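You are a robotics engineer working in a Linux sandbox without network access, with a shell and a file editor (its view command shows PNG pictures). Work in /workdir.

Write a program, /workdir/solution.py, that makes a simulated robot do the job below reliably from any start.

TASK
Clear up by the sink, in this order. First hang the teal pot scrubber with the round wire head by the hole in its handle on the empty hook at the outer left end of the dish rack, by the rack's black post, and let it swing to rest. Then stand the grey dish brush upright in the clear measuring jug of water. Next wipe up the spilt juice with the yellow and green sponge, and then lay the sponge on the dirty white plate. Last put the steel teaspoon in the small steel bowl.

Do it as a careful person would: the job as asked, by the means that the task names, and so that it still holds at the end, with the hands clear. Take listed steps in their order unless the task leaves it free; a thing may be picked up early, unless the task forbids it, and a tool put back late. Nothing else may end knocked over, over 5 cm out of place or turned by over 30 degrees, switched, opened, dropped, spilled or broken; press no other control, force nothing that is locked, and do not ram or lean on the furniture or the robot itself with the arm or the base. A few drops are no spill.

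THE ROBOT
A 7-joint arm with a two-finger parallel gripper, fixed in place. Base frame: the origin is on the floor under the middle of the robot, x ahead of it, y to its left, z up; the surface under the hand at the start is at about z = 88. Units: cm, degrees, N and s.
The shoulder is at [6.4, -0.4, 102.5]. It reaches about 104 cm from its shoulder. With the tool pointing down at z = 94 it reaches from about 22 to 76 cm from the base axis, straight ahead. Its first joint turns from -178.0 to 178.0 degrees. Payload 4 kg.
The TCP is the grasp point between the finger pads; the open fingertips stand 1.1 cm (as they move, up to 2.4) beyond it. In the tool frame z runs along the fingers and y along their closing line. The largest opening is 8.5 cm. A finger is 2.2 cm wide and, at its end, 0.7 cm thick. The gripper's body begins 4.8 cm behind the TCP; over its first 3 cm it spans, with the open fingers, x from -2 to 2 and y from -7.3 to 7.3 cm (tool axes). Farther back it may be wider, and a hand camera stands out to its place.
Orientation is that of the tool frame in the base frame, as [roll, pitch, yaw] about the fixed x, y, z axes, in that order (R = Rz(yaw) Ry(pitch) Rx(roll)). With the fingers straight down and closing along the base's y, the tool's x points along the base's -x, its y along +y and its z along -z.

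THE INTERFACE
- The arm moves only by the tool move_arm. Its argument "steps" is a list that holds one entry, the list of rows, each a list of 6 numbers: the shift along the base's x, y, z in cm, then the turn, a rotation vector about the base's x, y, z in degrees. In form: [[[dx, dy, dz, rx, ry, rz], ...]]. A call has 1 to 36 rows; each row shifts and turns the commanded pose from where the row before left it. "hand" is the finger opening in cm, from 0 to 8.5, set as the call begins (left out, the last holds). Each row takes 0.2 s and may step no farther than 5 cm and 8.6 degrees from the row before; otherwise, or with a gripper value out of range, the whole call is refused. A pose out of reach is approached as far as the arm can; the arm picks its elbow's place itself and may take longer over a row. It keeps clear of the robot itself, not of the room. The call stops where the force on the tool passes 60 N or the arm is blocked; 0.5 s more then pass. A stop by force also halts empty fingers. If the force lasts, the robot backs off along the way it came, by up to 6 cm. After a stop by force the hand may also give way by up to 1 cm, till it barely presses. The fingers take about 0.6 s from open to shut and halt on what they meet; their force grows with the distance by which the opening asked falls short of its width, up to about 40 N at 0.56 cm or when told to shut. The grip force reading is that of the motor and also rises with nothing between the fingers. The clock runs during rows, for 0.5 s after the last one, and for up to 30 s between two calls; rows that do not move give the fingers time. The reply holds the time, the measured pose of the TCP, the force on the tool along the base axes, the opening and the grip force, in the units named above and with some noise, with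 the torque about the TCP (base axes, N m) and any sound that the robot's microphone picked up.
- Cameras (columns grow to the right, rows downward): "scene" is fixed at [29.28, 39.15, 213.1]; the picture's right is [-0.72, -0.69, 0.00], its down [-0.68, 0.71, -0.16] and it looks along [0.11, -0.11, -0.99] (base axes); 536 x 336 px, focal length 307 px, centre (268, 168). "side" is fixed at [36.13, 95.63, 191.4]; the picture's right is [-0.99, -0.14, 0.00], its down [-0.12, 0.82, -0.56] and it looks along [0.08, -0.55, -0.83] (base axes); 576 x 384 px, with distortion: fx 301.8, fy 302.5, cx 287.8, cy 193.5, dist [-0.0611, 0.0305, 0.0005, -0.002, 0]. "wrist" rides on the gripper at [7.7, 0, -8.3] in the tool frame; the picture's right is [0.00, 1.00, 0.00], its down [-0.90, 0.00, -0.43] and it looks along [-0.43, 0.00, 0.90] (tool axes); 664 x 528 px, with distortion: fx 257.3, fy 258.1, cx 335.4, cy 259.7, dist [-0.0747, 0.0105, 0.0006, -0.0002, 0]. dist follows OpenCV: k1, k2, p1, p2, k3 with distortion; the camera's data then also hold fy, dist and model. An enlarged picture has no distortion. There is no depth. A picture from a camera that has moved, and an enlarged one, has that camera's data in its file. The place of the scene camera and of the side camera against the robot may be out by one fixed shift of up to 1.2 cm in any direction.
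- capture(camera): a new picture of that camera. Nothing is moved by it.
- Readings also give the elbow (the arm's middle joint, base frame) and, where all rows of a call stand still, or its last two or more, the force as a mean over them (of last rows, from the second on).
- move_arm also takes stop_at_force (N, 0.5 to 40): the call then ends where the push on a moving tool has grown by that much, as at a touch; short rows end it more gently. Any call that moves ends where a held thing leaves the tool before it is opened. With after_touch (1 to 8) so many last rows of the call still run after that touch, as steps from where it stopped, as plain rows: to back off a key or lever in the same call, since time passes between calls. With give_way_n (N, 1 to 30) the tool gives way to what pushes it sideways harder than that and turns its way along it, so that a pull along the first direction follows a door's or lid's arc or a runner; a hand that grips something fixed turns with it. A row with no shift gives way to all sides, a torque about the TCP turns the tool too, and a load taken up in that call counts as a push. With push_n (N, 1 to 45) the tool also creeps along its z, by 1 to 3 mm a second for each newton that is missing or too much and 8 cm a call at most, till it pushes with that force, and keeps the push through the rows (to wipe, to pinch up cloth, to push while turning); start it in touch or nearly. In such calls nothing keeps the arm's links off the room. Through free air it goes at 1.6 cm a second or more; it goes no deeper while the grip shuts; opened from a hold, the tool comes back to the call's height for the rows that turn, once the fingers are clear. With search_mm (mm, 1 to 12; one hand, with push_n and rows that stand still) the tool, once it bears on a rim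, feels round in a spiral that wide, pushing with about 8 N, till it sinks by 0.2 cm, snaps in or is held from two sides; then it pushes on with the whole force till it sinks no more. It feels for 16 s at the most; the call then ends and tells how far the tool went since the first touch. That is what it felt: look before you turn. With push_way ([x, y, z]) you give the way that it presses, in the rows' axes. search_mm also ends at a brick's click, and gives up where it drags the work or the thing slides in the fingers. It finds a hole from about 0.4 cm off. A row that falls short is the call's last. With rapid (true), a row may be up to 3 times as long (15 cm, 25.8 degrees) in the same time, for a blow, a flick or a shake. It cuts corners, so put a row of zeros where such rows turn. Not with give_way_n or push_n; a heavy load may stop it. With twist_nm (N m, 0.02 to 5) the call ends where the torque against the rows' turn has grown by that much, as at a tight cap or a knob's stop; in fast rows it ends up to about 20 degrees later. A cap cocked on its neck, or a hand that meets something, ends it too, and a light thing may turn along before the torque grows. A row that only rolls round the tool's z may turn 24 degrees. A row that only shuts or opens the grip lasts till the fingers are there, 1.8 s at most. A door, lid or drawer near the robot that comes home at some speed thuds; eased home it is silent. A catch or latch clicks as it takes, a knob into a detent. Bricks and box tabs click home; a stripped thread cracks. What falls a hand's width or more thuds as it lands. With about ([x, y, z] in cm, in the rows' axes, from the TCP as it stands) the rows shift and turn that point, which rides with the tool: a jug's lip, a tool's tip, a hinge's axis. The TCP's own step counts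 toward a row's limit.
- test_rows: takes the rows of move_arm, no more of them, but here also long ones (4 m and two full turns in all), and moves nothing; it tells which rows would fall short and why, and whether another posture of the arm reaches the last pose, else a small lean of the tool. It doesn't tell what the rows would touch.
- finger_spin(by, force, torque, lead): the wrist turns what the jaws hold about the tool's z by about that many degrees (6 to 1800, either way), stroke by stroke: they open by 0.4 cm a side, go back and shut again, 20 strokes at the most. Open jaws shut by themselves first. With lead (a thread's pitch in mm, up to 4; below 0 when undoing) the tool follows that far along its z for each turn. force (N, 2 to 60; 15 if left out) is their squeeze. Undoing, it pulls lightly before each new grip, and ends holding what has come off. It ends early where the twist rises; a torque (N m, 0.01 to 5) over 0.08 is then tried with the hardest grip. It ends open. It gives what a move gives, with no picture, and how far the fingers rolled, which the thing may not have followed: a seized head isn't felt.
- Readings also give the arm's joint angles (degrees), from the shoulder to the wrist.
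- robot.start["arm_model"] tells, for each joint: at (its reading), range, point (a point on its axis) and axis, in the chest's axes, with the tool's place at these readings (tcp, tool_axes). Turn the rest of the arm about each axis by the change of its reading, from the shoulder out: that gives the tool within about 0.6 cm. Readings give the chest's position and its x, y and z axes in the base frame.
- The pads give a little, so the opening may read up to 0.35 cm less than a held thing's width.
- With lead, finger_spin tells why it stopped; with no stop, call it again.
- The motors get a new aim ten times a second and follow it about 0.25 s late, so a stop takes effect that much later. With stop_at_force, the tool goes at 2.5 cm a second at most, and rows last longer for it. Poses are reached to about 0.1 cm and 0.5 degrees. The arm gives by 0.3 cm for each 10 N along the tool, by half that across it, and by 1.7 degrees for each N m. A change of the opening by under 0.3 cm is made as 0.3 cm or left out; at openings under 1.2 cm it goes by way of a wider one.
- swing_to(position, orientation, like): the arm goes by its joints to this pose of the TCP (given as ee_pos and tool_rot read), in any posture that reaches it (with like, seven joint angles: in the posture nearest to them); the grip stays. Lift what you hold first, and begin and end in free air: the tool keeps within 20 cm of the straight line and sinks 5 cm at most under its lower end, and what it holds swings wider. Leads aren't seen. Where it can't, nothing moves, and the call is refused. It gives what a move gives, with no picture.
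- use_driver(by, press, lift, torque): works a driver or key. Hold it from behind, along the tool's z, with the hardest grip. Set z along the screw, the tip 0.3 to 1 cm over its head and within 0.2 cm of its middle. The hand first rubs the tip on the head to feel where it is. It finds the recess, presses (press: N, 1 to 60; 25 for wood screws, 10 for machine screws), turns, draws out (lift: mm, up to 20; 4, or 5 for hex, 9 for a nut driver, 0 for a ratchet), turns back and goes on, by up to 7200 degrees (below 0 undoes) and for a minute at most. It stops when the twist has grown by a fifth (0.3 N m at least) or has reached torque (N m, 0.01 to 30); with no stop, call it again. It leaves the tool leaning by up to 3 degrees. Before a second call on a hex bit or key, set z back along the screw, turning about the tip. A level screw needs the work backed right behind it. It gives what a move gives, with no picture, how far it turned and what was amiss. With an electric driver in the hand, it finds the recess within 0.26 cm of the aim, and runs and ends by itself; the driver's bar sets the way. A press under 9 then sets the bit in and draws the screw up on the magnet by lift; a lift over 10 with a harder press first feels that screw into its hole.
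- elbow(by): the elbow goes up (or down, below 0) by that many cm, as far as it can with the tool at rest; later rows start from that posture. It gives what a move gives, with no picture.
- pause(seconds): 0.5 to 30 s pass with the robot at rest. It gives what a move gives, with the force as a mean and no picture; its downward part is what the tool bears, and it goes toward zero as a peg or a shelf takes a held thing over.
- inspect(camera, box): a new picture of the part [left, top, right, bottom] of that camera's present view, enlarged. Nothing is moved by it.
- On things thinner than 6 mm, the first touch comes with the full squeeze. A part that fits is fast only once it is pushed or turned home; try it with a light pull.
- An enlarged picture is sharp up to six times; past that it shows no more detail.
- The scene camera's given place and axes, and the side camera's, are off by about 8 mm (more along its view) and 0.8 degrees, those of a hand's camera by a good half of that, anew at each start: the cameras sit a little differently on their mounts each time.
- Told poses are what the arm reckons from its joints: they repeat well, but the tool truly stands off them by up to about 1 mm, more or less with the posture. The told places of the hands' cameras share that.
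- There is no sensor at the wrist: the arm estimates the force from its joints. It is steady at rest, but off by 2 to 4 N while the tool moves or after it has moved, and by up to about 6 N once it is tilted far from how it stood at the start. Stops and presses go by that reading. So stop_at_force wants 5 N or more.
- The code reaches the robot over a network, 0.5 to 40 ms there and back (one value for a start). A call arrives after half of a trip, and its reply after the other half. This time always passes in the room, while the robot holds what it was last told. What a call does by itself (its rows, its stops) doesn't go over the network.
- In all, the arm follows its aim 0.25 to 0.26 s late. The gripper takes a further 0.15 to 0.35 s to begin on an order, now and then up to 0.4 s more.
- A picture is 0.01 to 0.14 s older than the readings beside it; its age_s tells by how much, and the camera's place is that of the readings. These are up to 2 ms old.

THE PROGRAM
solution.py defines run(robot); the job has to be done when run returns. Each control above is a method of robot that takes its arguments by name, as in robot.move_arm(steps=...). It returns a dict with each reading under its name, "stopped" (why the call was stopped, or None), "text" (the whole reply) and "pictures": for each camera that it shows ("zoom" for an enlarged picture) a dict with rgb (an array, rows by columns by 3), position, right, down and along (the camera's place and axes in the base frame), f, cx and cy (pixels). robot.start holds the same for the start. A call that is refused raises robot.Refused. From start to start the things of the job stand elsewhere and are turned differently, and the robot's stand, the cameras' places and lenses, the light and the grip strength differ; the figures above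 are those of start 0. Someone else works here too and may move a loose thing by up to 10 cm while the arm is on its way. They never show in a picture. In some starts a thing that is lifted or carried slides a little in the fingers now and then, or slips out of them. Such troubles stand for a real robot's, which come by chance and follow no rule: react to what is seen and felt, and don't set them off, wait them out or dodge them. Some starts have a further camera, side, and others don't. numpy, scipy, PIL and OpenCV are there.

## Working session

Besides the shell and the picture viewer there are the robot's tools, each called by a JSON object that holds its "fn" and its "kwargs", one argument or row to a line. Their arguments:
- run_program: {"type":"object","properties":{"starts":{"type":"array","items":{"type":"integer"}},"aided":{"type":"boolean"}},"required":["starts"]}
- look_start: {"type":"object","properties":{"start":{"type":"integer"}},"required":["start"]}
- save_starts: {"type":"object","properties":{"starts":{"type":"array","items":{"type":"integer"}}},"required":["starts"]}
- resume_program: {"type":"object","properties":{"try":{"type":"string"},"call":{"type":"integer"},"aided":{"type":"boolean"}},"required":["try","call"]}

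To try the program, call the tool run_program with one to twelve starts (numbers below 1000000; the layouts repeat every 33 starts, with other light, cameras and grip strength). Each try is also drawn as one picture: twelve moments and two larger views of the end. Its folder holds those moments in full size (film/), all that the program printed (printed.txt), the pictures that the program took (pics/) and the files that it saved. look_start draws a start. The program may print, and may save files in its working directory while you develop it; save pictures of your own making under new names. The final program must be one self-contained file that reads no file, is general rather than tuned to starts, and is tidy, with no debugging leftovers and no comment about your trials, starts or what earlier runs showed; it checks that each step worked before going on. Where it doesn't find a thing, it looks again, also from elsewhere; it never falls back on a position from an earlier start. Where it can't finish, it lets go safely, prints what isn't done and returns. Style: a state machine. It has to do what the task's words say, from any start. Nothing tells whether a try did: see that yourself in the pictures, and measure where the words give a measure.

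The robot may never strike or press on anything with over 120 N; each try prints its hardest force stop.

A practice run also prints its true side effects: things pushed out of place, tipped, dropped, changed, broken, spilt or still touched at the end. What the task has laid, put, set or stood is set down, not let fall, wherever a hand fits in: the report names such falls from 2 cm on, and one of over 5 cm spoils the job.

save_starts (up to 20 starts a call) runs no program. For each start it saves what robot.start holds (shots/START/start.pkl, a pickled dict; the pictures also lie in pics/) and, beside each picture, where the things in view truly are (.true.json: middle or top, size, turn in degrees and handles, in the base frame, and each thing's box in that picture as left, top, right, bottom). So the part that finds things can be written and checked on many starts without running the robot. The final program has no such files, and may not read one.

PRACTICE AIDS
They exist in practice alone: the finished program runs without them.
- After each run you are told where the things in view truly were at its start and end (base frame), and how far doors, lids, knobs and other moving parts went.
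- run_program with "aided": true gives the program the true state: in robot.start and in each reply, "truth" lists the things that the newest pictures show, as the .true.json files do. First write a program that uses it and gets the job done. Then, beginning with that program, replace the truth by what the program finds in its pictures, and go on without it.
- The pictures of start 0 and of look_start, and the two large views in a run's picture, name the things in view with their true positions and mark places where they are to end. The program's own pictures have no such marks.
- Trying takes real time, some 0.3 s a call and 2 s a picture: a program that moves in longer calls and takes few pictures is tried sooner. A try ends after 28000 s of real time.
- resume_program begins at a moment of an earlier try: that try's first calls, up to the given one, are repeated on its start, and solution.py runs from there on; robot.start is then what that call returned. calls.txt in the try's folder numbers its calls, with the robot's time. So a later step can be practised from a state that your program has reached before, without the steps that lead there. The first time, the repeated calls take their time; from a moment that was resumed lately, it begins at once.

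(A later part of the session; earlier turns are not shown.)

```bash
cd /workdir; cat src/50_job.py
```

```text
# ---------------------------------------------------------------- the job

class State(Enum):
    SURVEY = auto()
    FIND_HOOK = auto()
    PICK = auto()
    SHIFT = auto()
    HANG = auto()
    STAND = auto()
    WIPE = auto()
    LAY = auto()
    PUT = auto()
    CHECK = auto()
    RECOVER = auto()
    GIVE_UP = auto()
    PARK = auto()
    DONE = auto()


@dataclass(frozen=True)
class Step:
    words: str
    utensil: Utensil
    state: State
    vessel: Vessel = None


STEPS = (Step("hang the pot scrubber on the hook", SCRUBBER, State.HANG),
         Step("stand the dish brush in the jug", BRUSH, State.STAND, JUG),
         Step("wipe up the juice", SPONGE, State.WIPE),
         Step("lay the sponge on the plate", SPONGE, State.LAY, PLATE),
         Step("put the teaspoon in the bowl", SPOON, State.PUT, BOWL))
TRIES_PER_STEP = 8


class Job:
    """The state machine: each state is the method of its name, and returns the state that follows."""

    def __init__(self, robot):
        self.arm = Arm(robot)
        self.planner = self.arm.planner
        self.sight = Sight(robot, self.arm)
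        self.left, self.troubles = list(STEPS), 0
        self.places = {}
        self.rack = self.hook = self.clutter = self.spill = self.home = None

    @property
    def step(self):
        return self.left[0]

    def run(self):
        state = State.SURVEY
        while state is not State.DONE:
            try:
                state = getattr(self, state.name.lower())()
            except (Trouble, self.arm.robot.Refused) as trouble:
                print(f"{state.name.lower()}: {trouble}")
                self.troubles += 1
                if state in (State.GIVE_UP, State.PARK):
                    state = State.DONE
                else:
                    state = State.RECOVER if self.troubles < TRIES_PER_STEP else State.GIVE_UP
        for step in self.left:
            print(f"not done: {step.words}")

    # ------------------------------------------------------------ finding things

    def settle(self, thing, frame):
        """Notes where a thing is, or with None that this is not known."""
        self.places[thing] = frame
        self.planner.obstacles.pop(thing.name, None)
        if frame is not None:
            self.planner.obstacles[thing.name] = thing.obstacle(frame)

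    def overlook(self, bearing):
        """Takes the camera over the counter, at this bearing from where the scene camera aims."""
        foot = self.arm.kinematics.points[0]
        base = shift(*foot[:2]) @ turn(Z, heading(self.sight.middle - foot) + bearing)
        frames = [[base @ shift(reach, 0, COUNTER + height) @ turn(Y, -25) @ DOWN]
                  for reach, height in lattice((38, 32), (38, 44))]
        self.arm.travel(self.choose(frames, np.arange(4) / 4, self.arm.load)[1])

    def look_at(self, point, distances=(32, 38, 45), avoid=()):
        """Takes the camera to a free place near a point, well away from the places to avoid, and returns that place."""
        frames, costs = views(point, distances, self.arm.held is not None)
        for place in avoid:
            costs = costs + 3 * (np.linalg.norm((frames[:, 0] @ CAMERA)[:, :3, 3] - place, axis=1) < 12)
        self.arm.travel(self.choose(frames, costs, self.arm.load)[1])
        return (self.arm.tool @ CAMERA)[:3, 3]

    def find(self, thing, from_here=True):
        """Looks for a thing from here, then from two places by its last one, then all over the counter."""
        near, frame, tried = self.places.get(thing), None, []
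        if near is not None:
            if from_here:
                frame = self.sight.search(thing, near)
            while frame is None and len(tried) < 2:
                tried.append(self.look_at(np.r_[carry(near, LOOKS[thing][0].middle)[:2], COUNTER + 3], avoid=tried))
                frame = self.sight.search(thing, near)
        for bearing in (0, -30, 25, -55, 50):
            if frame is None:
                self.overlook(bearing)
                frame = self.sight.search(thing)
        if frame is None:
            raise Trouble(f"the {thing.name} is nowhere to be seen")
        self.settle(thing, frame)
        self.clutter.forget(thing.obstacle(frame))
        return frame

    def confirm(self, thing):
        """A last look from where the hand is: has the thing been moved since it was found?"""
        if self.sight.gone(thing, self.places[thing]):
            raise Trouble(f"the {thing.name} is no longer where it was")

    def note_spill(self, points):
        self.spill = points
        if points is not None:
            self.clutter.forget(Balls(np.insert(points, 3, 1.0, axis=1)))

    def survey(self):
        """Finds the rack, the things and the clutter from over the counter."""
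        self.arm.fingers(WIDE_OPEN)
        pictures, self.rack = [], None
        for bearing in (22, -8, -38, -65, 50, -95, 80):
            if self.rack is None:
                self.overlook(bearing)
                pictures.append(self.sight.picture())
                self.rack = self.sight.rack(pictures) if len(pictures) > 2 else None
        if self.rack is None:
            raise Trouble("the dish rack is nowhere to be seen")
        self.home, self.clutter = self.arm.posture, Clutter(pictures, self.sight.middle, self.rack)
        self.planner.obstacles.update(furniture(self.rack), clutter=self.clutter)
        for thing in LOOKS:
            self.settle(thing, self.sight.locate(thing, pictures))
            if self.places[thing] is not None:
                self.clutter.forget(thing.obstacle(self.places[thing]))
        self.note_spill(self.sight.spill(pictures))
        for vessel in (JUG, PLATE, BOWL):
            if self.places[vessel] is None:
                self.find(vessel)
        return State.FIND_HOOK

    def find_hook(self):
        """Measures the hook from three places, with the hand turned as it will be for hanging."""
        guess = self.rack @ HOOK_ON_RACK
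        ready = on_hook(guess, -5, 1.5, 20) @ SCRUBBER.grasps()[0][0]
        pictures = []
        self.arm.fingers(1.5)
        for side in (9, 5, 1):
            offsets = lattice((0, -2, -4), (side, side - 1.5), (0, -1.5, 1.5))
            offsets[:, 1] += 1.5 * (self.troubles % 2)
            frames = [[shift(*(guess[:3, :3] @ offset)) @ ready] for offset in offsets]
            index, posture = self.choose(frames, np.linalg.norm(offsets - offsets[0], axis=1) / 6)
            self.arm.go(frames[index][0]) if pictures else self.arm.travel(posture)
            pictures.append(self.sight.enlarged(carry(guess, (1.2, 0, 0.8)), 5.0))
        self.hook = self.sight.hook(pictures, guess)
        if self.hook is None:
            raise Trouble("the empty hook is not to be seen")
        self.rack = shift(*(self.hook - guess)[:2, 3]) @ self.rack
        self.planner.obstacles.update(furniture(self.rack))
        self.planner.obstacles["hook"] = Balls(np.insert(carry(self.hook, along(HOOK_WIRE, 1)), 3, 0.3, axis=1))
        return self.step.state if self.arm.held else State.PICK

    # ------------------------------------------------------------ planning

    def choose(self, ways, costs, load=(), touching=(), opening=None):
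        """The index and the first posture of the best of the tool's ways."""
        opening = self.arm.opening if opening is None else opening
        postures, more = self.planner.rate(ways, self.arm.posture, opening, load, touching)
        index = int(np.argmin(costs + more))
        if not np.isfinite(costs[index] + more[index]):
            raise Trouble("no clear way within reach")
        return index, postures[index]

    def goals(self, state):
        """The frames through which a held thing may be led in this state, their costs, and what it may touch."""
        if state is State.HANG:
            return *hanging_ways(self.hook), ("hook",)
        if state is State.STAND:
            return *standing_ways(self.places[JUG], self.places[BOWL]), ("counter", JUG.name)
        if state is State.WIPE:
            return *wiping_ways(self.spill), ("counter",)
        if state is State.LAY:
            return *laying_ways([self.places[PLATE][:3, 3]], 0.6), ("counter", PLATE.name)
        return *putting_ways(self.places[BOWL]), ("counter", BOWL.name)

    def rate_goals(self, utensil, in_hand, near, frames, costs, touching):
        """The tool's ways for these frames of a held thing, ending with the hand's retreat, and their rating."""
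        ways = frames @ inverse(in_hand)
        ways = np.concatenate([ways, backed(ways[:, -1:], 7)], axis=1)
        postures, more = self.planner.rate(ways, near, utensil.opening, utensil.balls_in(in_hand), touching)
        return postures, costs + more

    def rate_grasps(self, utensil, frames):
        ways = np.stack([backed(frames, 10), frames, backed(frames, 6, 4)], axis=1)
        return ways, *self.planner.rate(ways, self.arm.posture, utensil.opening, touching=("counter", PLATE.name))

    def plan_grasp(self, utensil, place):
        """A grasp that also serves for what follows, its first posture and the next state."""
        uses = [self.goals(step.state) for step in self.left if step.utensil is utensil]
        for any_hold in (False, True):
            grasps, costs = utensil.grasps(any_hold)
            _, postures, more = self.rate_grasps(utensil, place @ grasps)
            costs, best, least = costs + more, None, np.inf
            for index in np.argsort(costs)[:16]:
                if costs[index] < least - 0.3:
                    total = costs[index] + sum(
                        self.rate_goals(utensil, inverse(grasps[index]), postures[index], *use)[1].min()
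                        for use in ([] if any_hold else uses))
                    if total < least:
                        best, least = index, total
            if best is not None:
                return grasps[best], postures[best], State.SHIFT if any_hold else self.step.state
        raise Trouble(f"the {utensil.name} cannot be gripped where it lies")

    # ------------------------------------------------------------ handling

    def pick(self):
        """Goes over the step's utensil, makes sure that it still lies there, grips it and lifts it."""
        utensil, arm = self.step.utensil, self.arm
        if self.places.get(utensil) is None:
            self.find(utensil)
        if self.step.state is State.WIPE and self.spill is None:
            self.find_spill()
        for _ in range(4):
            place = self.places[utensil]
            self.planner.obstacles.pop(utensil.name, None)
            grasp, posture, following = self.plan_grasp(utensil, place)
            self.settle(utensil, place)
            arm.travel(posture)
            arm.fingers(WIDE_OPEN)
            seen = self.find(utensil)
            if max(apart(arm.tool, backed(seen @ grasp, 10))) < 6 and apart(place, seen)[0] < 2:
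                break
        else:
            raise Trouble(f"the {utensil.name} does not stay in one place")
        way = self.rate_grasps(utensil, (seen @ grasp)[None])[0][0]
        del self.planner.obstacles[utensil.name]
        arm.go(backed(way[1], 7), backed(way[1], 2.5), hand=utensil.opening)
        if arm.glide(way[1], step=0.3, stop_at_force=7):
            arm.go(backed(arm.tool, 0.15))
        self.confirm(utensil)
        arm.fingers(utensil.squeeze)
        arm.pause(0.5)
        if not utensil.is_held(arm.reading) or apart(arm.tool, way[1])[0] > 1.5:
            raise Trouble(f"the fingers missed the {utensil.name}")
        arm.held, arm.in_hand = utensil, inverse(arm.tool) @ seen
        arm.in_hand[1, 3] -= carry(arm.in_hand, utensil.middle(grasp[0, 3]))[1]
        arm.go(shift(z=1.5) @ arm.tool, way[2], step=1.5)
        arm.in_hand = self.sight.hold(utensil, arm.in_hand)
        return following

    def approach(self):
        """Carries the held thing to its goal, checks the hold and returns the frames to go on by."""
        arm = self.arm
        for _ in range(4):
            frames, costs, touching = self.goals(self.step.state)
            postures, costs = self.rate_goals(arm.held, arm.in_hand, arm.posture, frames, costs, touching)
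            index = int(np.argmin(costs))
            if not np.isfinite(costs[index]):
                return None
            arm.travel(postures[index])
            arm.in_hand = self.sight.hold(arm.held, arm.in_hand)
            distance, angle = apart(arm.tool, frames[index, 0] @ inverse(arm.in_hand))
            if distance < 2.5 and angle < 8:
                return frames[index]
        raise Trouble(f"the {arm.held.name} keeps sliding in the fingers")

    def lower(self, frame, beyond=0.3):
        """Sets the held thing down gently at this frame; tells whether something took its weight."""
        tool = frame @ inverse(self.arm.in_hand)
        if tool[2, 3] + 1.0 < self.arm.tool[2, 3] and self.arm.glide(shift(z=1.0) @ tool, step=0.5, stop_at_force=8):
            return True
        return self.arm.glide(shift(z=-beyond) @ tool, step=0.15, stop_at_force=5)

    def release(self, rest):
        """Opens the fingers and draws the hand back from a thing that is expected to rest at this frame."""
        arm, utensil = self.arm, self.arm.held
        arm.held = None
        arm.fingers(min(utensil.width + 1.2, WIDE_OPEN))
        arm.fingers(utensil.opening)
        self.settle(utensil, rest)
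        arm.go(backed(arm.tool, 7), step=1.2)

    def shift(self):
        """Lays the held thing on a free part of the counter, where it can be gripped afresh."""
        arm, utensil = self.arm, self.arm.held
        spots = carry(self.rack, lattice(range(-38, -9, 5), range(0, 66, 6), (0,)))
        frames, costs = laying_ways(spots, pitch=30)
        frames = frames[self.clutter.bare(carry(frames[:, 1], utensil.balls[:, :3] * (1, 1, 0)))]
        costs = np.linalg.norm(frames[:, 1, :3, 3] - arm.tool[:3, 3], axis=1) / 60
        postures, costs = self.rate_goals(utensil, arm.in_hand, arm.posture, frames, costs, ("counter",))
        costs += self.rate_grasps(utensil, frames[:, 1] @ utensil.grasps()[0][0])[2]
        if not np.isfinite(costs).any():
            raise Trouble(f"there is no free place for the {utensil.name}")
        index = int(np.argmin(costs))
        arm.travel(postures[index])
        self.lower(frames[index, 1])
        self.release(frames[index, 1])
        return State.PICK

    def hang(self):
        way, arm = self.approach(), self.arm
        if way is None:
            return State.SHIFT
        arm.go(way[0] @ inverse(arm.in_hand), step=1.0)
        arm.in_hand = self.sight.hold(SCRUBBER, arm.in_hand)
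        tools = way @ inverse(arm.in_hand)
        arm.go(between(tools[0], tools[1], 0.6), step=0.6)
        threaded = not arm.glide(*tools[1:-1], step=0.25, stop_at_force=12) and self.lower(way[-1], 1.4)
        if not threaded:
            passed = int(np.argmin(np.linalg.norm(tools[:, :3, 3] - arm.tool[:3, 3], axis=1)))
            arm.glide(*tools[min(passed, len(tools) - 2)::-1], step=0.4)
            raise Trouble("the hole missed the hook")
        arm.go(shift(z=0.15) @ arm.tool)
        self.release(on_hook(self.hook, 1.3, -1.25, 0))
        return State.CHECK

    def stand(self):
        way, arm = self.approach(), self.arm
        if way is None:
            return State.SHIFT
        arm.go(way[1] @ inverse(arm.in_hand))
        arm.in_hand = self.sight.hold(BRUSH, arm.in_hand)
        arm.go(way[1] @ inverse(arm.in_hand))
        if (arm.glide(way[2] @ inverse(arm.in_hand), step=0.5, stop_at_force=8)
                or self.sight.gone(JUG, self.places[JUG])):
            arm.go(way[1] @ inverse(arm.in_hand))
            raise Trouble("the brush did not go into the jug")
        arm.go(shift(z=1.2) @ way[3] @ inverse(arm.in_hand), step=1.5)
        self.lower(way[3])
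        self.release(way[3])
        return State.CHECK

    def find_spill(self):
        for bearing in (0, 25, -30):
            self.overlook(bearing)
            self.note_spill(self.sight.spill([self.sight.picture()]))
            if self.spill is not None:
                return
        raise Trouble("the spilt juice is nowhere to be seen")

    def wipe(self):
        way, arm = self.approach(), self.arm
        if way is None:
            return State.SHIFT
        self.lower(way[1], 0.45)
        pressed = shift(z=arm.tool[2, 3] - (way[1] @ inverse(arm.in_hand))[2, 3])
        a, b, c, d = pressed @ way[2:] @ inverse(arm.in_hand)
        arm.go(a, b, a, b, c, d, c, d, a, b, c, d, step=1.5)
        arm.go(way[0] @ inverse(arm.in_hand))
        return State.CHECK

    def lay(self):
        return self.set_down()

    def put(self):
        return self.set_down()

    def set_down(self):
        way, arm = self.approach(), self.arm
        if way is None:
            return State.SHIFT
        arm.go(way[0] @ inverse(arm.in_hand), shift(z=4) @ way[-1] @ inverse(arm.in_hand), step=1.5)
        self.lower(way[-1])
        self.confirm(self.step.vessel)
        if apart(arm.tool @ arm.in_hand, way[-1])[0] > 2:
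            raise Trouble(f"something is in the {arm.held.name}'s way")
        self.release(way[-1])
        return State.CHECK

    # ------------------------------------------------------------ checking, and what follows trouble

    def check(self):
        """Goes on to the next step if the pictures show this one done, and otherwise back to it."""
        step = self.step
        if not {State.HANG: self.hangs, State.WIPE: self.is_wiped}.get(step.state, self.is_in_vessel)():
            raise Trouble(f"still to do: {step.words}")
        self.left.pop(0)
        self.troubles = 0
        if not self.left:
            return State.PARK
        return self.step.state if self.arm.held else State.PICK

    def hangs(self):
        """Whether the scrubber is seen on the hook and at rest."""
        ready = on_hook(self.hook, -7, 1.5, 12) @ SCRUBBER.grasps()[0][0]
        if apart(self.arm.tool, ready)[0] > 5:
            self.arm.travel(self.choose([[backed(ready, d)] for d in (0, 3, 6)], np.arange(3) / 3)[1])
        seen = []
        for _ in range(20):
            self.arm.pause(0.7)
            seen.append(self.sight.hanging(self.hook))
            if seen[-1] is None:
                return False
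            if len(seen) > 2 and np.ptp(carry(np.array(seen[-3:]), SCRUBBER.middle(19)), axis=0).max() < 0.4:
                break
        self.settle(SCRUBBER, seen[-1])
        return True

    def is_wiped(self):
        """Whether the counter is clean where the juice was; otherwise what is left is the spill."""
        self.look_at(self.spill.mean(axis=0), (28, 34, 40))
        rest = self.sight.traces(self.spill)
        if rest is not None:
            self.spill = rest
        return rest is None

    def is_in_vessel(self):
        """Whether the step's utensil is seen in its vessel, from one of three places."""
        utensil, place, tried = self.step.utensil, self.places[self.step.vessel], []
        for _ in range(3):
            tried.append(self.look_at(place[:3, 3] + Z * self.step.vessel.height, avoid=tried))
            frame = self.sight.resting(utensil, self.step.vessel, place)
            if frame is not None:
                self.settle(utensil, frame)
                return True
        return False

    def back_off(self):
        """Moves the hand a little way into freer air."""
        arm = self.arm
        frames = np.array([backed(arm.tool, back, rise) for back, rise in lattice((0, 3, 6), (0, 3, 6))])
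        postures, able = arm.kinematics.track(frames, np.tile(arm.posture, (len(frames), 1)))
        gaps = np.minimum(self.planner.clearance(postures, arm.opening, arm.load), 4)
        index = int(np.argmax(np.where(able, gaps, -np.inf)))
        if index:
            arm.glide(frames[index], step=1.0)

    def recover(self):
        """Frees the hand and takes up the work where it stands."""
        arm, utensil = self.arm, self.step.utensil
        if not arm.held and arm.opening < utensil.opening - 0.5:
            arm.fingers(utensil.opening)
        self.back_off()
        if self.rack is None or any(self.places.get(vessel) is None for vessel in (JUG, PLATE, BOWL)):
            return State.SURVEY
        if self.hook is None:
            return State.FIND_HOOK
        if arm.held:
            if self.step.vessel:
                self.find(self.step.vessel, from_here=False)
            return self.step.state if self.troubles % 3 else State.SHIFT
        arm.pause(1.0)
        if arm.lost_at is not None:
            self.places[utensil], arm.lost_at = arm.lost_at, None
        try:
            self.find(utensil, from_here=False)
        except Trouble:
            return State.CHECK
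        return State.PICK

    def give_up(self):
        """Lays down whatever is held, so that nothing falls."""
        self.back_off()
        if self.arm.held:
            self.shift()
        return State.PARK

    def park(self):
        if self.home is not None:
            self.arm.travel(self.home)
        return State.DONE


def run(robot):
    Job(robot).run()
```

```bash
cd /workdir; cat src/35_pictures.py src/38_looks.py
```

```text
# ---------------------------------------------------------------- pictures

TONE = np.array([(1 / 3, 1, -0.5), (1 / 3, 0, 1), (1 / 3, -1, -0.5)], np.float32)


class Colour(Enum):
    """The mean and the tolerance of brightness, warmth and greenness, as logarithms against the counter."""
    BARE = (-0.15, 0, 0), (0.7, 0.1, 0.06)
    TEAL = (-0.25, -0.55, 0.18), (0.9, 0.3, 0.14)
    GREY = (-0.35, -0.14, -0.02), (0.7, 0.085, 0.06)
    GREEN = (-0.87, -0.23, 0.36), (0.9, 0.25, 0.2)
    WHITE = (0.15, -0.09, -0.01), (0.45, 0.08, 0.06)
    WATER = (-0.25, -0.08, 0.01), (0.6, 0.08, 0.06)
    STEEL = (-1.05, 0.02, 0), (0.75, 0.2, 0.08)
    BLACK = (-1.6, -0.05, 0), (0.7, 0.3, 0.15)
    JUICE = (-0.2, 0.4, 0.03), (0.7, 0.24, 0.08)
    DISTINCT = "whatever is lighter or darker than its surroundings"


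def edge_field(image):
    """The direction of the edge at each pixel, as the cosine and sine of its double; 0 where there is no edge."""
    image = cv2.GaussianBlur(image, (0, 0), 0.8)
    du, dv = cv2.Sobel(image, -1, 1, 0), cv2.Sobel(image, -1, 0, 1)
    uu, vv, uv = (du * du).sum(axis=2), (dv * dv).sum(axis=2), (du * dv).sum(axis=2)
    strength = uu + vv
    grain = 6 * np.percentile(strength, 35) + 0.1
    sharp = np.dstack([vv - uu, -2 * uv]) / (cv2.dilate(strength, np.ones((3, 3))) + grain)[..., None]
    return (0.6 * sharp + 1.1 * cv2.GaussianBlur(sharp, (0, 0), 2.0)).astype(np.float32)


def doubled(directions):
    u, v = directions[..., 0], directions[..., 1]
    return np.stack([u * u - v * v, 2 * u * v], axis=-1) / (u * u + v * v + 1e-12)[..., None]


def line(corners, step=0.5):
    """An outline along a polyline: rows of a point, a direction and, for a rod, its radius (a fourth column)."""
    rows = along(corners, step)
    middles, directions = (rows[1:] + rows[:-1]) / 2, unit(np.diff(rows[:, :3], axis=0))
    if rows.shape[1] == 3:
        return np.column_stack([middles, directions, np.zeros(len(middles))])
    return np.vstack([np.column_stack([middles[:, :3], directions, side * middles[:, 3]]) for side in (1, -1)])


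def ring(radius, z, x=0.0, count=48):
    points = circle(radius, z, count, x)
    return line([*points, points[0]], np.inf)


def mirrored(rows):
    """Points or an outline, together with their image across the plane y = 0."""
    return np.vstack([rows, rows * (1, -1, 1, 1, -1, 1, 1)[:rows.shape[1]]])


@dataclass(frozen=True, eq=False)
class Look:
    """How a thing shows in a picture: outlines that all have to be there, and points of known colours."""
    outlines: list
    colours: list = ()
    flat: bool = True       # its outlines tell little when they are seen edge-on
    odds: float = 1.0

    @property
    def middle(self):
        return np.vstack(self.outlines)[:, :3].mean(axis=0)

    @property
    def reach(self):
        return np.linalg.norm(np.vstack(self.outlines)[:, :3] - self.middle, axis=1).max()

    @property
    def alone(self):
        """The look without the counter round it."""
        return replace(self, colours=[pair for pair in self.colours if pair[0] is not Colour.BARE])

    def moved(self, frame):
        outlines = [np.hstack([carry(frame, rows[:, :3]), rows[:, 3:6] @ frame[:3, :3].T, rows[:, 6:]])
                    for rows in self.outlines]
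        return replace(self, outlines=outlines, colours=[(colour, carry(frame, at)) for colour, at in self.colours])

    def score(self, fits, shares):
        """One score, up to about 1, from how well each outline fits and each colour is met."""
        edges = np.prod([np.clip(fit, 0, 1.2) + 0.05 for fit in fits], axis=0) ** (1 / len(fits))
        return self.odds * edges * np.prod([0.2 + 0.8 * share for share in shares], axis=0)


class Picture:
    """A picture of the hand's camera, with the camera's true frame and a mask of what the hand hides."""

    def __init__(self, data, mounting, scale=1.0):
        told = pose(data["position"], np.column_stack([data["right"], data["down"], data["along"]]))
        self.tool = told @ inverse(CAMERA)
        self.frame = self.tool @ mounting
        self.place = self.frame[:3, 3]
        self.focal = scale * np.array([data["f"], data.get("fy", data["f"])])
        self.centre = scale * (np.array([data["cx"], data["cy"]]) + 0.5) - 0.5
        self.distortion = data.get("dist", np.zeros(5))
        rgb = cv2.resize(np.asarray(data["rgb"], np.float32), None, fx=scale, fy=scale, interpolation=cv2.INTER_AREA)
        self.light = np.log(rgb + 16)
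        self.clear = np.ones(rgb.shape[:2], np.float32)
        self.tone, self.layers = None, {}

    @cached_property
    def edges(self):
        return edge_field(self.light)

    def layer(self, colour):
        """How like this colour each pixel is, from 0 to 1."""
        if colour is Colour.DISTINCT and colour not in self.layers:
            level = np.clip(180 + 60 * self.tone[..., 0], 0, 255)
            reach = int(np.clip(3 * self.focal[0] / (self.place[2] - COUNTER), 5, 100))
            contrast = (level - cv2.medianBlur(level.astype(np.uint8), 2 * reach + 1)) ** 2
            self.layers[colour] = contrast / (contrast + 80)
        if colour not in self.layers:
            mean, tolerance = np.array(colour.value, np.float32)
            self.layers[colour] = 1 / (1 + np.sum(((self.tone - mean) / tolerance) ** 2, axis=2) ** 2)
        return self.layers[colour]

    def project(self, points):
        local = (points - self.place) @ self.frame[:3, :3]
        x, y = np.clip(np.moveaxis(local[..., :2] / np.maximum(local[..., 2:], 1e-3), -1, 0), -2.5, 2.5)
        k1, k2, p1, p2, k3 = self.distortion
        r = x * x + y * y
        grown = 1 + r * (k1 + r * (k2 + r * k3)) + 2 * (p1 * y + p2 * x)
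        return (np.stack([x * grown + p2 * r, y * grown + p1 * r], axis=-1) * self.focal + self.centre).astype("f")

    @staticmethod
    def sample(layer, pixels):
        return cv2.remap(layer, pixels, None, cv2.INTER_LINEAR)

    def hide(self, points):
        """Masks what lies behind the hull of these points."""
        cv2.fillConvexPoly(self.clear, cv2.convexHull(self.project(points).astype(np.int32)), 0.0)

    def mean(self, values, pixels):
        """For each row, the mean of the values that are in view; low where few are."""
        clear = self.sample(self.clear, pixels)
        return np.sum(0.92 * clear * values + 0.02, axis=1) / np.sum(0.92 * clear + 0.08, axis=1)

    def fit(self, frames, outline):
        """For each frame, how well edges run along an outline."""
        points, directions = carry(frames, outline[:, :3]), outline[:, 3:6] @ np.swapaxes(frames[:, :3, :3], 1, 2)
        if outline[:, 6].any():
            points = points + outline[:, 6:] * unit(np.cross(directions, points - self.place))
        pixels = self.project(points)
        wanted = doubled(self.project(points + 0.05 * directions) - pixels)
        return self.mean(np.sum(self.sample(self.edges, pixels) * wanted, axis=-1), pixels)

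    def share(self, frames, colour, points):
        """For each frame, how well its points have this colour."""
        pixels = self.project(carry(frames, points))
        return self.mean(self.sample(self.layer(colour), pixels), pixels)

    def in_view(self, frames, look):
        """For each frame, how fully a look shows: 1 where most of it is in view and it is not seen edge-on."""
        clear = self.sample(self.clear, self.project(carry(frames, np.vstack(look.outlines)[::3, :3]))).mean(axis=1)
        facing = np.sum(frames[:, :3, 2] * unit(carry(frames, look.middle) - self.place), axis=1) if look.flat else 1
        return np.minimum(clear / 0.7, 1) * np.minimum(facing ** 2 / 0.3, 1)

    def rate(self, frames, look):
        """How well a thing at each of these frames fits the picture."""
        score = look.score([self.fit(frames, outline) for outline in look.outlines],
                           [self.share(frames, colour, points) for colour, points in look.colours])
        return score * self.in_view(frames, look)


def rating(look, pictures, power=3):
    """A function that rates frames by all the pictures; with a high power, the best of them counts most."""
    return lambda frames: np.linalg.norm([picture.rate(frames, look) for picture in pictures], power, axis=0)


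def best(fits):
    """Of pairs of a frame and its score, the one that scores most."""
    return max(fits, key=lambda fit: fit[1])


class Plan:
    """A square of the counter as the pictures show it, in cells along the base's axes."""

    def __init__(self, pictures, middle, half, cell=0.5):
        self.pictures, self.cell = pictures, cell
        x, y = np.meshgrid(*(np.arange(-half, half, cell) + centre for centre in middle[:2]))
        self.points = np.dstack([x, y, np.full_like(x, COUNTER)])

    def merged(self, height, read, unseen):
        """The mean over the pictures of what read takes from each, on a level at this height."""
        total, weight = 0.01 * unseen, 0.01
        for picture in self.pictures:
            pixels = picture.project(self.points + height * Z)
            clear = cv2.erode(picture.sample(picture.clear, pixels), np.ones((3, 3)))
            total, weight = total + clear * read(picture, pixels), weight + clear
        return (total / weight).astype(np.float32)

    def layer(self, colour, height=0.0, unseen=0.4):
        return self.merged(height, lambda picture, pixels: picture.sample(picture.layer(colour), pixels), unseen)

    def edges(self, height):
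        return self.merged(height, lambda picture, pixels: np.moveaxis(
            edge_field(picture.sample(picture.light, pixels)), 2, 0), 0.0)

    def gather(self, layer, points, weights=itertools.repeat(1)):
        """For each cell, the weighted mean of a layer over these points about it."""
        cells = np.rint(points[:, :2] / self.cell).astype(int)
        margin = np.abs(cells).max()
        windows = sliding_window_view(np.pad(layer, margin, mode="edge"), layer.shape)
        return sum(float(weight) * windows[y, x] for (x, y), weight in zip(cells + margin, weights)) / len(cells)

    def trace(self, edges, outline):
        """For each cell, how well the edges run along an outline about it."""
        points = outline[:, :3] + outline[:, 6:] * np.cross(Z, outline[:, 3:6])
        return sum(self.gather(part, points, wanted) for part, wanted in zip(edges, doubled(outline[:, 3:5]).T))

    def likely(self, look, yaws, count):
        """The frames on the counter at which a look fits best, roughly and well apart."""
        edges = [self.edges(np.median(outline[:, 2])) for outline in look.outlines]
        layers = [self.layer(colour, points[:, 2].mean()) for colour, points in look.colours]
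        scores, frames = [], []
        for turned in (look.moved(turn(Z, yaw)) for yaw in yaws):
            scores.append(look.score([0.1 + self.trace(*pair) for pair in zip(edges, turned.outlines)],
                                     [self.gather(layer, pair[1]) for layer, pair in zip(layers, turned.colours)]))
        scores = np.array(scores)
        for _ in range(count):
            index, row, column = np.unravel_index(np.argmax(scores), scores.shape)
            frames.append(pose(self.points[row, column]) @ turn(Z, yaws[index]))
            alike = np.abs(wrap(np.array(yaws) - yaws[index])) < 25
            scores[alike, max(row - 6, 0):row + 7, max(column - 6, 0):column + 7] = -1
        return frames

    def read(self, layer, points):
        """The values of a layer, with or without levels upward from the counter, at the cells of these points."""
        cells = (points - self.points[0, 0])[..., ::-1][..., -layer.ndim:] / self.cell
        return ndimage.map_coordinates(layer, np.moveaxis(cells, -1, 0), order=1, mode="nearest")


# ---------------------------------------------------------------- how the things look

def beside(corners):
    """Points of bare counter on either side of a thing."""
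    points = np.insert(along(corners, 1.5), 2, 0, axis=1)
    return (Colour.BARE, points), (Colour.BARE, points * (1, -1, 1))


def lying(look, tail, head, surround):
    """The looks of a thing on the counter: as it should lie, and rolled over about the line from tail to head."""
    over = look.moved(pose(tail) @ turn(unit(np.subtract(head, tail)), 180) @ inverse(pose(tail)))
    return [replace(side, colours=[*side.colours, *beside(surround)], odds=odds)
            for side, odds in ((look, 1), (over, 0.85))]


def spoon_bowl(size, z):
    return circle(size, z, 24) * (2.35, 1.42, 1) + (4.75, 0, 0)


PADS = Look([mirrored(np.vstack([
    line([(1.06, 4.88, 0.84), (1.06, 4.33, 0.84)], 0.15), line([(0.66, 4.28, 1.09), (-0.78, 4.28, 1.09)], 0.25),
    line([(-1.08, 4.28, 0.8), (-1.08, 4.28, -2.63)], 0.3),
    line([(1.06, 4.98, 0.7), (1.06, 4.98, -2.63), (1.06, 4.45, -2.63), (1.06, 4.45, 0.7)], 0.25)]))], flat=False)
FOOT = Look([line([(0, 0, 1.7, 1.05), (20, 0, 1.7, 1.05)], 0.8)],
            [(Colour.BLACK, along([(0, 0, 2), (21, 0, 2)], 1.5)), *beside([(-4, 0), (-3, 3), (18, 3)])], flat=False)
RACK = Look([*FOOT.outlines, line([(21.9, 0, 5, 0.9), (21.9, 0, 15, 0.9)], 0.8)],
            [*FOOT.colours, (Colour.BLACK, along([(21.9, 0, 4), (21.9, 0, 15)], 1))], flat=False)
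HOOK = Look([line(np.insert(HOOK_WIRE[part], 3, 0.14, axis=1), step)
             for part, step in (([0, 1], 0.15), ([1, 2, 3], 0.2), ([3, 4], 0.5))], flat=False)
SCRUBBER_LOOK = Look(
    [mirrored(line([(-0.6, 1.1, 0.4), (10, 1.37, 0.4), (13.5, 0.78, 0.4), (16, 0.78, 0.4)], 0.8)),
     np.vstack([line([(-1.15, -0.7, 0.4), (-1.15, 0.7, 0.4)], 0.3), ring(0.65, 0.6, 0, 12), ring(3.3, 1.2, 19.3, 8)])],
    [(Colour.TEAL, mirrored(along([(1.2, 0.6, 0.6), (10, 0.8, 0.6), (14.5, 0.3, 0.6)], 1.5)))])
BRUSH_LOOK = Look(
    [*np.split(line([(-11.3, 0, 0.7, 1.05), (-7, 0, 1.3, 1.2), (-4, 0, 1.75, 1.15), (2, 0, 2.6, 0.85),
                     (6.5, 0, 3.1, 0.85)], 0.9), 2),
     np.vstack([ring(1.05, 0.7, -11.45, 12)[3:9], ring(0.4, 0.9, -11.4, 6), ring(2, 3, 10, 18)[np.r_[-6:6]]])],
    [(Colour.GREY, mirrored(along([(-10, 0.5, 1), (-4, 0.5, 1.8), (7, 0.25, 3)], 1.5)))])
SPOON_LOOK = Look(
    [mirrored(line([(-6.85, 0, 0.1), (-6.6, 0.35, 0.1), (-6, 0.4, 0.15), (-4, 0.35, 0.27), (-2, 0.3, 0.62),
                    (0, 0.25, 1), (1.7, 0.18, 1.3)], 0.6)),
     line(spoon_bowl(1, 1.05)[np.r_[-7:8]], np.inf), line(spoon_bowl(1, 1.05)[6:19], np.inf)],
    [(Colour.DISTINCT, along([(-6.3, 0, 0.1), (-4, 0, 0.27), (-2, 0, 0.62), (1.7, 0, 1.3)], 0.7)),
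     (Colour.DISTINCT, spoon_bowl(0.65, 0.8)[::2])])
WATER = (Colour.WATER, circle(3.5, 5, 12))
LOOKS = {
    SCRUBBER: lying(SCRUBBER_LOOK, (0, 0, 0.4), (19.3, 0, 1.55), [(-2.5, 0), (-2, 2.5), (14, 2.5)]),
    BRUSH: lying(BRUSH_LOOK, (-11.7, 0, 0.8), (10, 0, 2.2),
                 [(-14, 0), (-12.5, 1.9), (-9, 2.2), (-6, 2.8), (6, 3.2)]),
    SPOON: lying(SPOON_LOOK, (-7, 0, 0.65), (7, 0, 0.65), [(-8, 0), (-7, 1.3), (1, 1.5), (5, 2.6), (8.5, 0)]),
    SPONGE: [Look([mirrored(line([(-4.2, 3.15, 3.1), (4.2, 3.15, 3.1)], 0.7)),
                   np.vstack([line([(x, -2.7, 3.1), (x, 2.7, 3.1)], 0.7) for x in (-4.65, 4.65)])],
                  [(Colour.GREEN, lattice((-3.9, -1.3, 1.3, 3.9), (-2.4, 0, 2.4), (3.2,)))])],
    JUG: [Look([ring(5.85, 14.5)], [WATER], odds=0.6),
          Look([ring(5.85, 14.5)[np.r_[-20:20]], mirrored(np.vstack([
              line([(-5.6, 2.3, 14.5), (-7.1, 0.2, 14.5)], 0.3), line([(6.6, 1, 14), (9.2, 1, 13.5)], 0.6)]))], [WATER])],
    PLATE: [Look([ring(10, 2)], [(Colour.WHITE, circle(8, 1.5, 16))])],
    BEAKER: [Look([ring(4, 16, count=32)], [(Colour.GREY, circle(2.8, 16, 12))])],
    BOWL: [Look([ring(7.45, 5.3, count=32), ring(6.7, 5.3, count=32)], [(Colour.STEEL, circle(5, 5.3, 16))])]}
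YAWS = {SPONGE: range(0, 180, 10), JUG: [0], PLATE: [0], BEAKER: [0], BOWL: [0]}
ENOUGH = {SCRUBBER: 0.25, BRUSH: 0.25, SPONGE: 0.4, SPOON: 0.18, JUG: 0.42, PLATE: 0.35, BOWL: 0.35}
PLAIN = {SCRUBBER: 0.3, BRUSH: 0.3, SPONGE: 0.45, SPOON: 0.3, JUG: 0.55, PLATE: 0.42, BEAKER: 0.5, BOWL: 0.52}
AT_REST = {BRUSH: 0.22, SPONGE: 0.4, SPOON: 0.26}
PLAY = {SCRUBBER: (0.5, 0.08, 0.2, 1, 4, 1), BRUSH: (0.7, 0.1, 0.3, 5, 20, 2)}
```

```bash
cd /workdir; cat src/40_sight.py; cat dev/ds.py dev/v.py dev/ed.py
```

```text
# ---------------------------------------------------------------- seeing

def hand_hulls(opening):
    """Sets of points in the tool frame whose hulls cover the hand as its camera sees it."""
    half, tip = opening / 2, fingertip(opening)
    pad = lattice((-1.25, 1.25), (half - 0.15, half + 1.1), (tip + 0.15, tip - 4))
    link = np.vstack([lattice((-1.6, 1.6), (half, half + 2), (tip - 3.3, tip - 4.8)),
                      lattice((-2, 2), (half + 3,), (tip - 5.3,)), lattice((-2.1, 2.1), (1, 6), (-8,))])
    palm = np.vstack([lattice((-2, 2), (-4, 4), (-5.2,)), lattice((3.8,), (-3.5, 3.5), (-8,))])
    return [palm] + [part * (1, side, 1) for part in (pad, link) for side in (1, -1)]


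def load_hulls(balls):
    """Sets of points whose hulls cover a row of balls."""
    corners = balls[:, None, :3] + (0.75 * balls[:, None, 3:] + 0.2) * lattice(*[(-1, 1)] * 3)
    return np.concatenate([corners[:-1], corners[1:]], axis=1)


class Clutter:
    """Whatever else stands on the counter beside the rack: it may fill any column that no picture looks through."""
    TALLEST = 21

    def __init__(self, pictures, middle, rack):
        self.plan = Plan(pictures, middle, 70, 1.0)
        levels = self.plan.points + np.arange(self.TALLEST + 12)[:, None, None, None] * Z
        self.empty = np.zeros(levels.shape[:3], bool)
        for picture in pictures:
            counter = self.open_counter(picture)
            self.empty |= np.array([picture.sample(counter, picture.project(level)) > 0.5 for level in levels])
        x, y, _ = np.moveaxis(carry(inverse(rack), self.plan.points), -1, 0)
        self.open = (ndimage.binary_erosion(self.empty[0]) & (x > -43) & (y > -8)).astype(float)
        self.empty[0] |= (x < -36) | (y < 2.5)
        self.empty[self.TALLEST:] = True
        self.distance = None

    @staticmethod
    def open_counter(picture):
        """The pixels of the wide, smooth stretches that have the counter's colour."""
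        smooth = (cv2.blur(picture.layer(Colour.BARE), (3, 3)) > 0.25) & (np.linalg.norm(picture.edges, axis=2) < 0.55)
        labels = ndimage.label(ndimage.binary_erosion(smooth & (picture.clear > 0.5), iterations=2))[0]
        wide = np.bincount(labels.ravel()) > 2500
        return ndimage.binary_dilation(wide[labels] & (labels > 0), iterations=4).astype(np.float32)

    def forget(self, obstacle):
        """Takes a thing that is known otherwise out of the clutter."""
        self.empty[0] |= obstacle.gap(self.plan.points + Z) < 1.5
        self.distance = None

    def gap(self, points):
        if self.distance is None:
            self.empty[0] = ~ndimage.binary_opening(~self.empty[0], np.ones((3, 3)))
            self.distance = ndimage.distance_transform_edt(np.logical_or.accumulate(self.empty)) - 1.0
        return self.plan.read(self.distance, points) + np.maximum(points[..., 2] - COUNTER - len(self.distance), 0)

    def bare(self, points):
        """Which rows of points lie wholly on dry, open counter."""
        return np.all(self.plan.read(self.open, points) > 0.9, axis=1)


class Sight:
    """Takes pictures with the hand's camera and finds the things in them."""

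    def __init__(self, robot, arm):
        self.robot, self.arm = robot, arm
        scene, self.lens = robot.start["pictures"]["scene"], Picture(robot.start["pictures"]["wrist"], CAMERA)
        place, direction = np.array(scene["position"]), np.array(scene["along"])
        self.middle = place + direction * (COUNTER - place[2]) / direction[2]
        self.mounting, self.counter = self.calibrate(self.lens), None

    @staticmethod
    def calibrate(picture):
        """The camera's true frame on the tool, from where the wide-open finger pads show."""
        offsets = np.pad(lattice(*[np.linspace(-1.2, 1.2, 25)] * 3) * (1, 1, 1.5), ((0, 0), (0, 3)))
        frames, score = picture.frame @ moves(offsets) @ inverse(CAMERA), rating(PADS, [picture])
        return inverse(refine(score, frames[np.argmax(score(frames))], (0.06, 0.06, 0.06, 0, 0, 0))[0]) @ picture.frame

    def develop(self, data, scale=1.0, past_load=True):
        """A picture with the hand masked, and its colours told against that of the counter."""
        picture, hulls = Picture(data, self.mounting, scale), hand_hulls(self.arm.opening)
        if past_load and self.arm.held:
            hulls += list(load_hulls(self.arm.load))
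        for hull in hulls:
            picture.hide(carry(picture.tool, hull))
        if self.counter is None:
            pixels = picture.project(Plan([], self.middle, 18).points)
            light, clear = picture.sample(picture.light, pixels), picture.sample(picture.clear, pixels)
            self.counter = np.median(light[clear > 0.9], axis=0)
        picture.tone = (picture.light - self.counter) @ TONE
        return picture

    def picture(self, past_load=True):
        return self.develop(self.robot.capture(camera="wrist")["pictures"]["wrist"], past_load=past_load)

    def enlarged(self, point, half):
        """An enlarged picture that shows so many cm to either side of a point."""
        local, size = carry(inverse(self.arm.tool @ self.mounting), point), np.array(self.lens.clear.shape[::-1])
        reach = size * np.clip(self.lens.focal[1] * half / max(local[2], 1) / size[1], 1 / 12, 1 / 2)
        centre = np.clip(self.lens.project(carry(self.lens.frame, local)), reach, size - reach)
        corners = np.r_[centre - reach, centre + reach].astype(int).tolist()
        return self.develop(self.robot.inspect(camera="wrist", box=corners)["pictures"]["zoom"], 0.5)

    # ------------------------------------------------------------ things on the counter

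    @staticmethod
    def fitted(thing, pictures, frame):
        """The frame on the counter near this one at which a thing best fits the pictures, and its score."""
        fits, middle = [], LOOKS[thing][0].middle
        turned = np.array([frame @ pose(middle) @ turn(Z, yaw) @ pose(-middle) for yaw in range(0, 360, 6)])
        for look in LOOKS[thing]:
            score = rating(look.alone, pictures)
            found = refine(score, turned[np.argmax(score(turned))], (0.5, 0.5, 0, 0, 0, 2.5), middle)[0]
            fits.append((found, rating(look, pictures)(found[None])[0]))
        return best(fits)

    def candidates(self, thing, pictures, near=None):
        """The three frames on the counter at which a thing most likely is, with their scores."""
        look = LOOKS[thing][0]
        plan = Plan(pictures, self.middle, 60) if near is None else Plan(pictures, near[:2, 3], 24)

        def merit(fit):
            return fit[1] if near is None else fit[1] / (1 + (apart(fit[0], near)[0] / 25) ** 2)

        rough = [refine(rating(look, pictures), frame, (0.6, 0.6, 0, 0, 0, 4), look.middle, 80, 5)
                 for frame in plan.likely(look, YAWS.get(thing, range(0, 360, 6)), 6)]
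        fits = [self.fitted(thing, pictures, frame) for frame, _ in sorted(rough, key=merit)[-3:]]
        return sorted(fits, key=merit, reverse=True)

    def locate(self, thing, pictures):
        """The frame of a thing that may be anywhere on the counter; None unless the pictures show it plainly."""
        frame, score = self.candidates(thing, pictures)[0]
        return frame if score > PLAIN[thing] else None

    def search(self, thing, near=None):
        """The frame of a thing as it is seen from here, with a closer look at doubtful places; None if it is not."""
        fits, look = self.candidates(thing, [self.picture()], near), LOOKS[thing][0]
        enough = ENOUGH[thing] if near is not None else (ENOUGH[thing] + PLAIN[thing]) / 2
        for frame, score in fits:
            if enough / 3 < score < PLAIN[thing]:
                closer = self.enlarged(carry(frame, look.middle), look.reach + 3)
                frame, score = best([(frame, score), self.fitted(thing, [closer], frame)])
            if score > enough:
                flipped = thing is SPONGE and near is not None and frame[:3, 0] @ near[:3, 0] < 0
                return frame @ turn(Z, 180) if flipped else frame
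        return None

    def gone(self, thing, frame):
        """Whether a new picture shows that a thing is not at this frame."""
        picture, looks = self.picture(), [look.alone for look in LOOKS[thing]]
        found, score = best(refine(rating(look, [picture]), frame, (0.4, 0.4, 0, 0, 0, 2), look.middle) for look in looks)
        seen = picture.in_view(frame[None], looks[0])[0]
        REPORT.append((thing.name, seen, score, apart(found, frame)))
        return seen > 0.6 and (score < 0.6 * ENOUGH[thing] * seen or apart(found, frame)[0] > 1.5)

    def rack(self, pictures):
        """The frame of the dish rack, from its black foot and post; None if they are not seen."""
        frame, score = best(refine(rating(RACK, pictures, 1), frame, (2, 0.6, 0, 0, 0, 3), (10, 0, 0), 200)
                            for frame in Plan(pictures, self.middle, 60).likely(FOOT, range(0, 360, 6), 8))
        return frame if score > 0.3 else None

    @staticmethod
    def stains(plan):
        """The masks of the patches in a plan that have the juice's colour."""
        labels, count = ndimage.label(ndimage.binary_opening(plan.layer(Colour.JUICE, unseen=0) > 0.35))
        return [labels == label + 1 for label in range(count)]

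    def spill(self, pictures):
        """The points of the largest patch of juice with bare counter all round it; None if there is none."""
        plan = Plan(pictures, self.middle, 60)
        bare, patches = plan.layer(Colour.BARE), []
        for stain in self.stains(plan):
            border = ndimage.binary_dilation(stain, iterations=5) & ~ndimage.binary_dilation(stain, iterations=2)
            if 8 < stain.sum() * plan.cell ** 2 < 200 and np.median(bare[border]) > 0.5:
                patches.append(plan.points[stain])
        return max(patches, key=len, default=None)

    def traces(self, spill):
        """The points of a spill and its surroundings that are not seen to be clean; None if there are none."""
        picture = self.picture()
        plan = Plan([picture], spill.mean(axis=0), 11, 0.25)
        hidden = spill[picture.sample(picture.clear, picture.project(spill[None]))[0] < 0.5]
        patches = [plan.points[stain] for stain in self.stains(plan) if stain.sum() * plan.cell ** 2 > 0.7]
        return np.vstack([*patches, hidden]) if patches or len(hidden) > len(spill) / 5 else None

    # ------------------------------------------------------------ things off the counter

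    @staticmethod
    def hook(pictures, guess):
        """The frame of the empty hook's tip; None if it is not seen near the guess."""
        frame = refine(rating(HOOK, pictures, 1), guess, (1.3, 0.8, 0.5, 0, 0, 0), count=4000, rounds=6)[0]
        frame, score = refine(rating(HOOK, pictures, 1), frame, (0.1, 0.05, 0.05, 0, 0, 0))
        return frame if score > 0.48 * len(pictures) else None

    def hold(self, utensil, in_hand):
        """A held thing's frame on the tool, as it has slid and turned between the pads."""
        if utensil not in PLAY:
            return in_hand
        picture = self.picture(past_load=False)
        frame, score = best(refine(rating(look.alone, [picture]), picture.tool @ in_hand, PLAY[utensil],
                                   inverse(in_hand)[:3, 3], 500, 14) for look in LOOKS[utensil])
        REPORT.append((utensil.name, score))
        return inverse(picture.tool) @ frame if score > ENOUGH[utensil] else in_hand

    def hanging(self, hook):
        """The frame of the scrubber on the hook; None if it is not seen there."""
        frame, score = refine(rating(SCRUBBER_LOOK, [self.picture()]), on_hook(hook, 1.3, -1.25, 0),
                              (0.2, 0.2, 0.3, 15, 6, 6), HOLE[:3, 3], 400)
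        REPORT.append(('hanging', score))
        return frame if score > ENOUGH[SCRUBBER] else None

    def resting(self, utensil, vessel, place):
        """The frame of a thing in or on the vessel at this place; None if it is not seen there."""
        picture = self.picture()
        place = self.fitted(vessel, [picture], place)[0]
        look, frames = LOOKS[utensil][0].alone, place @ resting_frames(utensil)
        score = rating(look, [picture])
        frame, score = best(refine(score, frames[index], (0.4, 0.4, 0.3, 10, 3, 3), look.middle)
                            for index in np.argsort(-score(frames))[:5])
        REPORT.append(('resting', score))
        return frame if score > AT_REST[utensil] else None
REPORT = []
from vis import *
def entries(run):
    L=json.load(open(glob.glob(f'runs/{run}/log*.json')[0]))
    fs=sorted(f for f in glob.glob(f'runs/{run}/pics/*.png') if not os.path.basename(f).startswith('000'))
    fs.sort(key=lambda f:int(os.path.basename(f).split('_')[0]))
    assert len(fs)==len(L),(run,len(fs),len(L))
    for l,f in zip(L,fs): l['file']=f; l['run']=run; l['call']=int(os.path.basename(f).split('_')[0])
    return L
RUNS=sorted(os.path.basename(os.path.dirname(f)) for f in glob.glob('runs/*/log.json'))
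PADS_=PADS.outlines[0]
_M={}
def mounting(run):
    if os.path.exists('dev/mount.pkl') and not _M: _M.update(pickle.load(open('dev/mount.pkl','rb')))
    s=int(run.split('start')[1]) if isinstance(run,str) else run
    if s not in _M:
        p=Picture(data(f'runs/{run}/pics/000_wrist') if isinstance(run,str) else shot(s),CAMERA)
        sc=lambda rows: p.fit(p.frame@shifts(rows)@inverse(CAMERA),PADS_)
        L=lattice(np.arange(-1.2,1.21,.1),np.arange(-1.2,1.21,.1),np.arange(-1.8,1.81,.15))
        _M[s]=inverse(p.tool)@p.frame@inverse(inverse(p.frame)@refine(lambda F:p.fit(F,PADS_),p.frame@shift(*L[np.argmax(sc(L))])@inverse(CAMERA),(.06,.06,.06,0,0,0))[0]@CAMERA); pickle.dump(_M,open('dev/mount.pkl','wb'))
    return _M[s]
NAMES={'pot scrubber':'pot scrubber','dish brush':'dish brush','sponge':'sponge','teaspoon':'teaspoon','measuring jug':'measuring jug','plate':'lunch plate','steel bowl':'steel bowl'}
def true_frame(T,name):
    fr=lambda t,d=0,yaw=0: shift(*t['centre'][:2],COUNTER)@turn(Z,t['yaw']+yaw)@shift(d)
    if name=='rack':
        if 'can opener hook' in T:
            h=T['can opener hook']; return shift(*h['top'][:2],COUNTER)@turn(Z,h['yaw']+90)@shift(-16,-0.8)
        return fr(T['steel bowl'],0,90)@shift(-11.5,12.2) if 'steel bowl' in T else None
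    t=T.get(NAMES[name])
    if t is None: return None
    if name=='sponge':
        cs=np.array(t['corners'])[:,:2]; L=max([cs[1]-cs[0],cs[2]-cs[1]],key=np.linalg.norm); return shift(*t['centre'][:2],COUNTER)@turn(Z,heading(L))
    if name=='pot scrubber': return fr(t,-10.65,90)
    return fr(t,-1.4 if name=='measuring jug' else 0)
def rectify(p,F,xs,ys,z,res,gamma=0.8,step=1,vertical=False):
    x=np.arange(*xs,res); y=np.arange(ys[1],ys[0],-res); XX,YY=np.meshgrid(x,y)
    zz=np.interp(XX,*z) if isinstance(z,tuple) else XX*0+z
    P=np.dstack([XX,zz,YY]) if vertical else np.dstack([XX,YY,zz])
    im=p.sample(canvas(p,1,gamma),p.project(carry(F,P)))
    for a in range(int(xs[0]),int(xs[1])+1):
        u=int((a-xs[0])/res)
        if a%step==0:
            cv2.putText(im,str(a),(u-5,10),0,.35,(0,0,255))
            for b in range(int(ys[0]),int(ys[1])+1):
                if b%step==0: v=int((ys[1]-b)/res); cv2.circle(im,(u,v),1,(0,0,255),-1); cv2.putText(im,str(b),(0,v+3),0,.35,(0,0,255))
    return im
np.set_printoptions(precision=2,suppress=True,linewidth=200)
import time
THINGS=dict(scrubber=SCRUBBER,brush=BRUSH,sponge=SPONGE,spoon=SPOON,jug=JUG,plate=PLATE,bowl=BOWL)
BYNAME={t.name:t for t in THINGS.values()}
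class FakeArm:
    opening=8.5
    load=property(lambda s: s.held.balls_in(s.in_hand) if s.held else ())
def sight_of(run):
    s=int(run.split('start')[1]); S=Sight.__new__(Sight); S.mounting=mounting(run); S.counter=None; S.arm=FakeArm(); S.arm.held=None
    sc=json.load(open(f'runs/{run}/pics/000_scene.json')); p,d=np.array(sc['position']),np.array(sc['along']); S.middle=p+d*(COUNTER-p[2])/d[2]
    L=entries(run); S.develop(data(L[0]['file'])); return S,L
def pic(S,l,past=True):
    S.arm.held=BYNAME.get(l['held']); S.arm.in_hand=np.array(l['in_hand']); S.arm.opening=l['opening']; S.arm.tool=np.array(l['tool'])
    return S.develop(data(l['file']),.5 if l['kind']=='zoom' else 1.,past)
def err(F,T,sym=360):
    if T is None or F is None: return None
    d=inverse(T)@F; a=(heading(d[:3,0])+sym/2)%sym-sym/2 if sym else 0
    return np.r_[d[:2,3],a]
SYM={SPONGE:180,PLATE:0,BOWL:0}
UT={'hang':SCRUBBER,'stan':BRUSH,'wipe':SPONGE,'lay ':SPONGE,'put ':SPOON}; VE={'stan':JUG,'lay ':PLATE,'put ':BOWL}
# v.py scale cols run:call[-call] ...   pictures by the number of the robot call
from ds import *
ims=[]
def bycall(run):
    L=entries(run); C=[int(x.split()[0]) for x in open(f'runs/{run}/calls.txt') if x.split()[-1] in('capture','inspect')]
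    for l,c in zip(L,C): l['n']=c
    return L
if __name__=='__main__':
  for a in sys.argv[3:]:
    r,c=a.split(':'); run=r if '_' in r else sorted(glob.glob(f'runs/*_start{r}'))[-1][5:]; c=[int(x) for x in c.split('-')]
    for l in bycall(run):
        if c[0]<=l['n']<=c[-1]:
            im=cv2.imread(l['file']); im=cv2.resize(im,None,fx=float(sys.argv[1]),fy=float(sys.argv[1]),interpolation=cv2.INTER_AREA)
            ims.append(label(im,f"{run[9:]}:{l['n']} {'<'.join(x for x in l['stack'][:3] if x not in('g','held'))}"))
  grid(ims,int(sys.argv[2]))
def sub(p,pairs):
    p='/workdir/src/'+p; s=open(p).read()
    for a,b in pairs:
        assert s.count(a)==1,(p,a,s.count(a))
        s=s.replace(a,b)
    open(p,'w').write(s)
def cut(p,a,b,new):
    p='/workdir/src/'+p; s=open(p).read(); i=s.index(a); j=s.index(b,i) if b else len(s)
    open(p,'w').write(s[:i]+new+s[j:])
```

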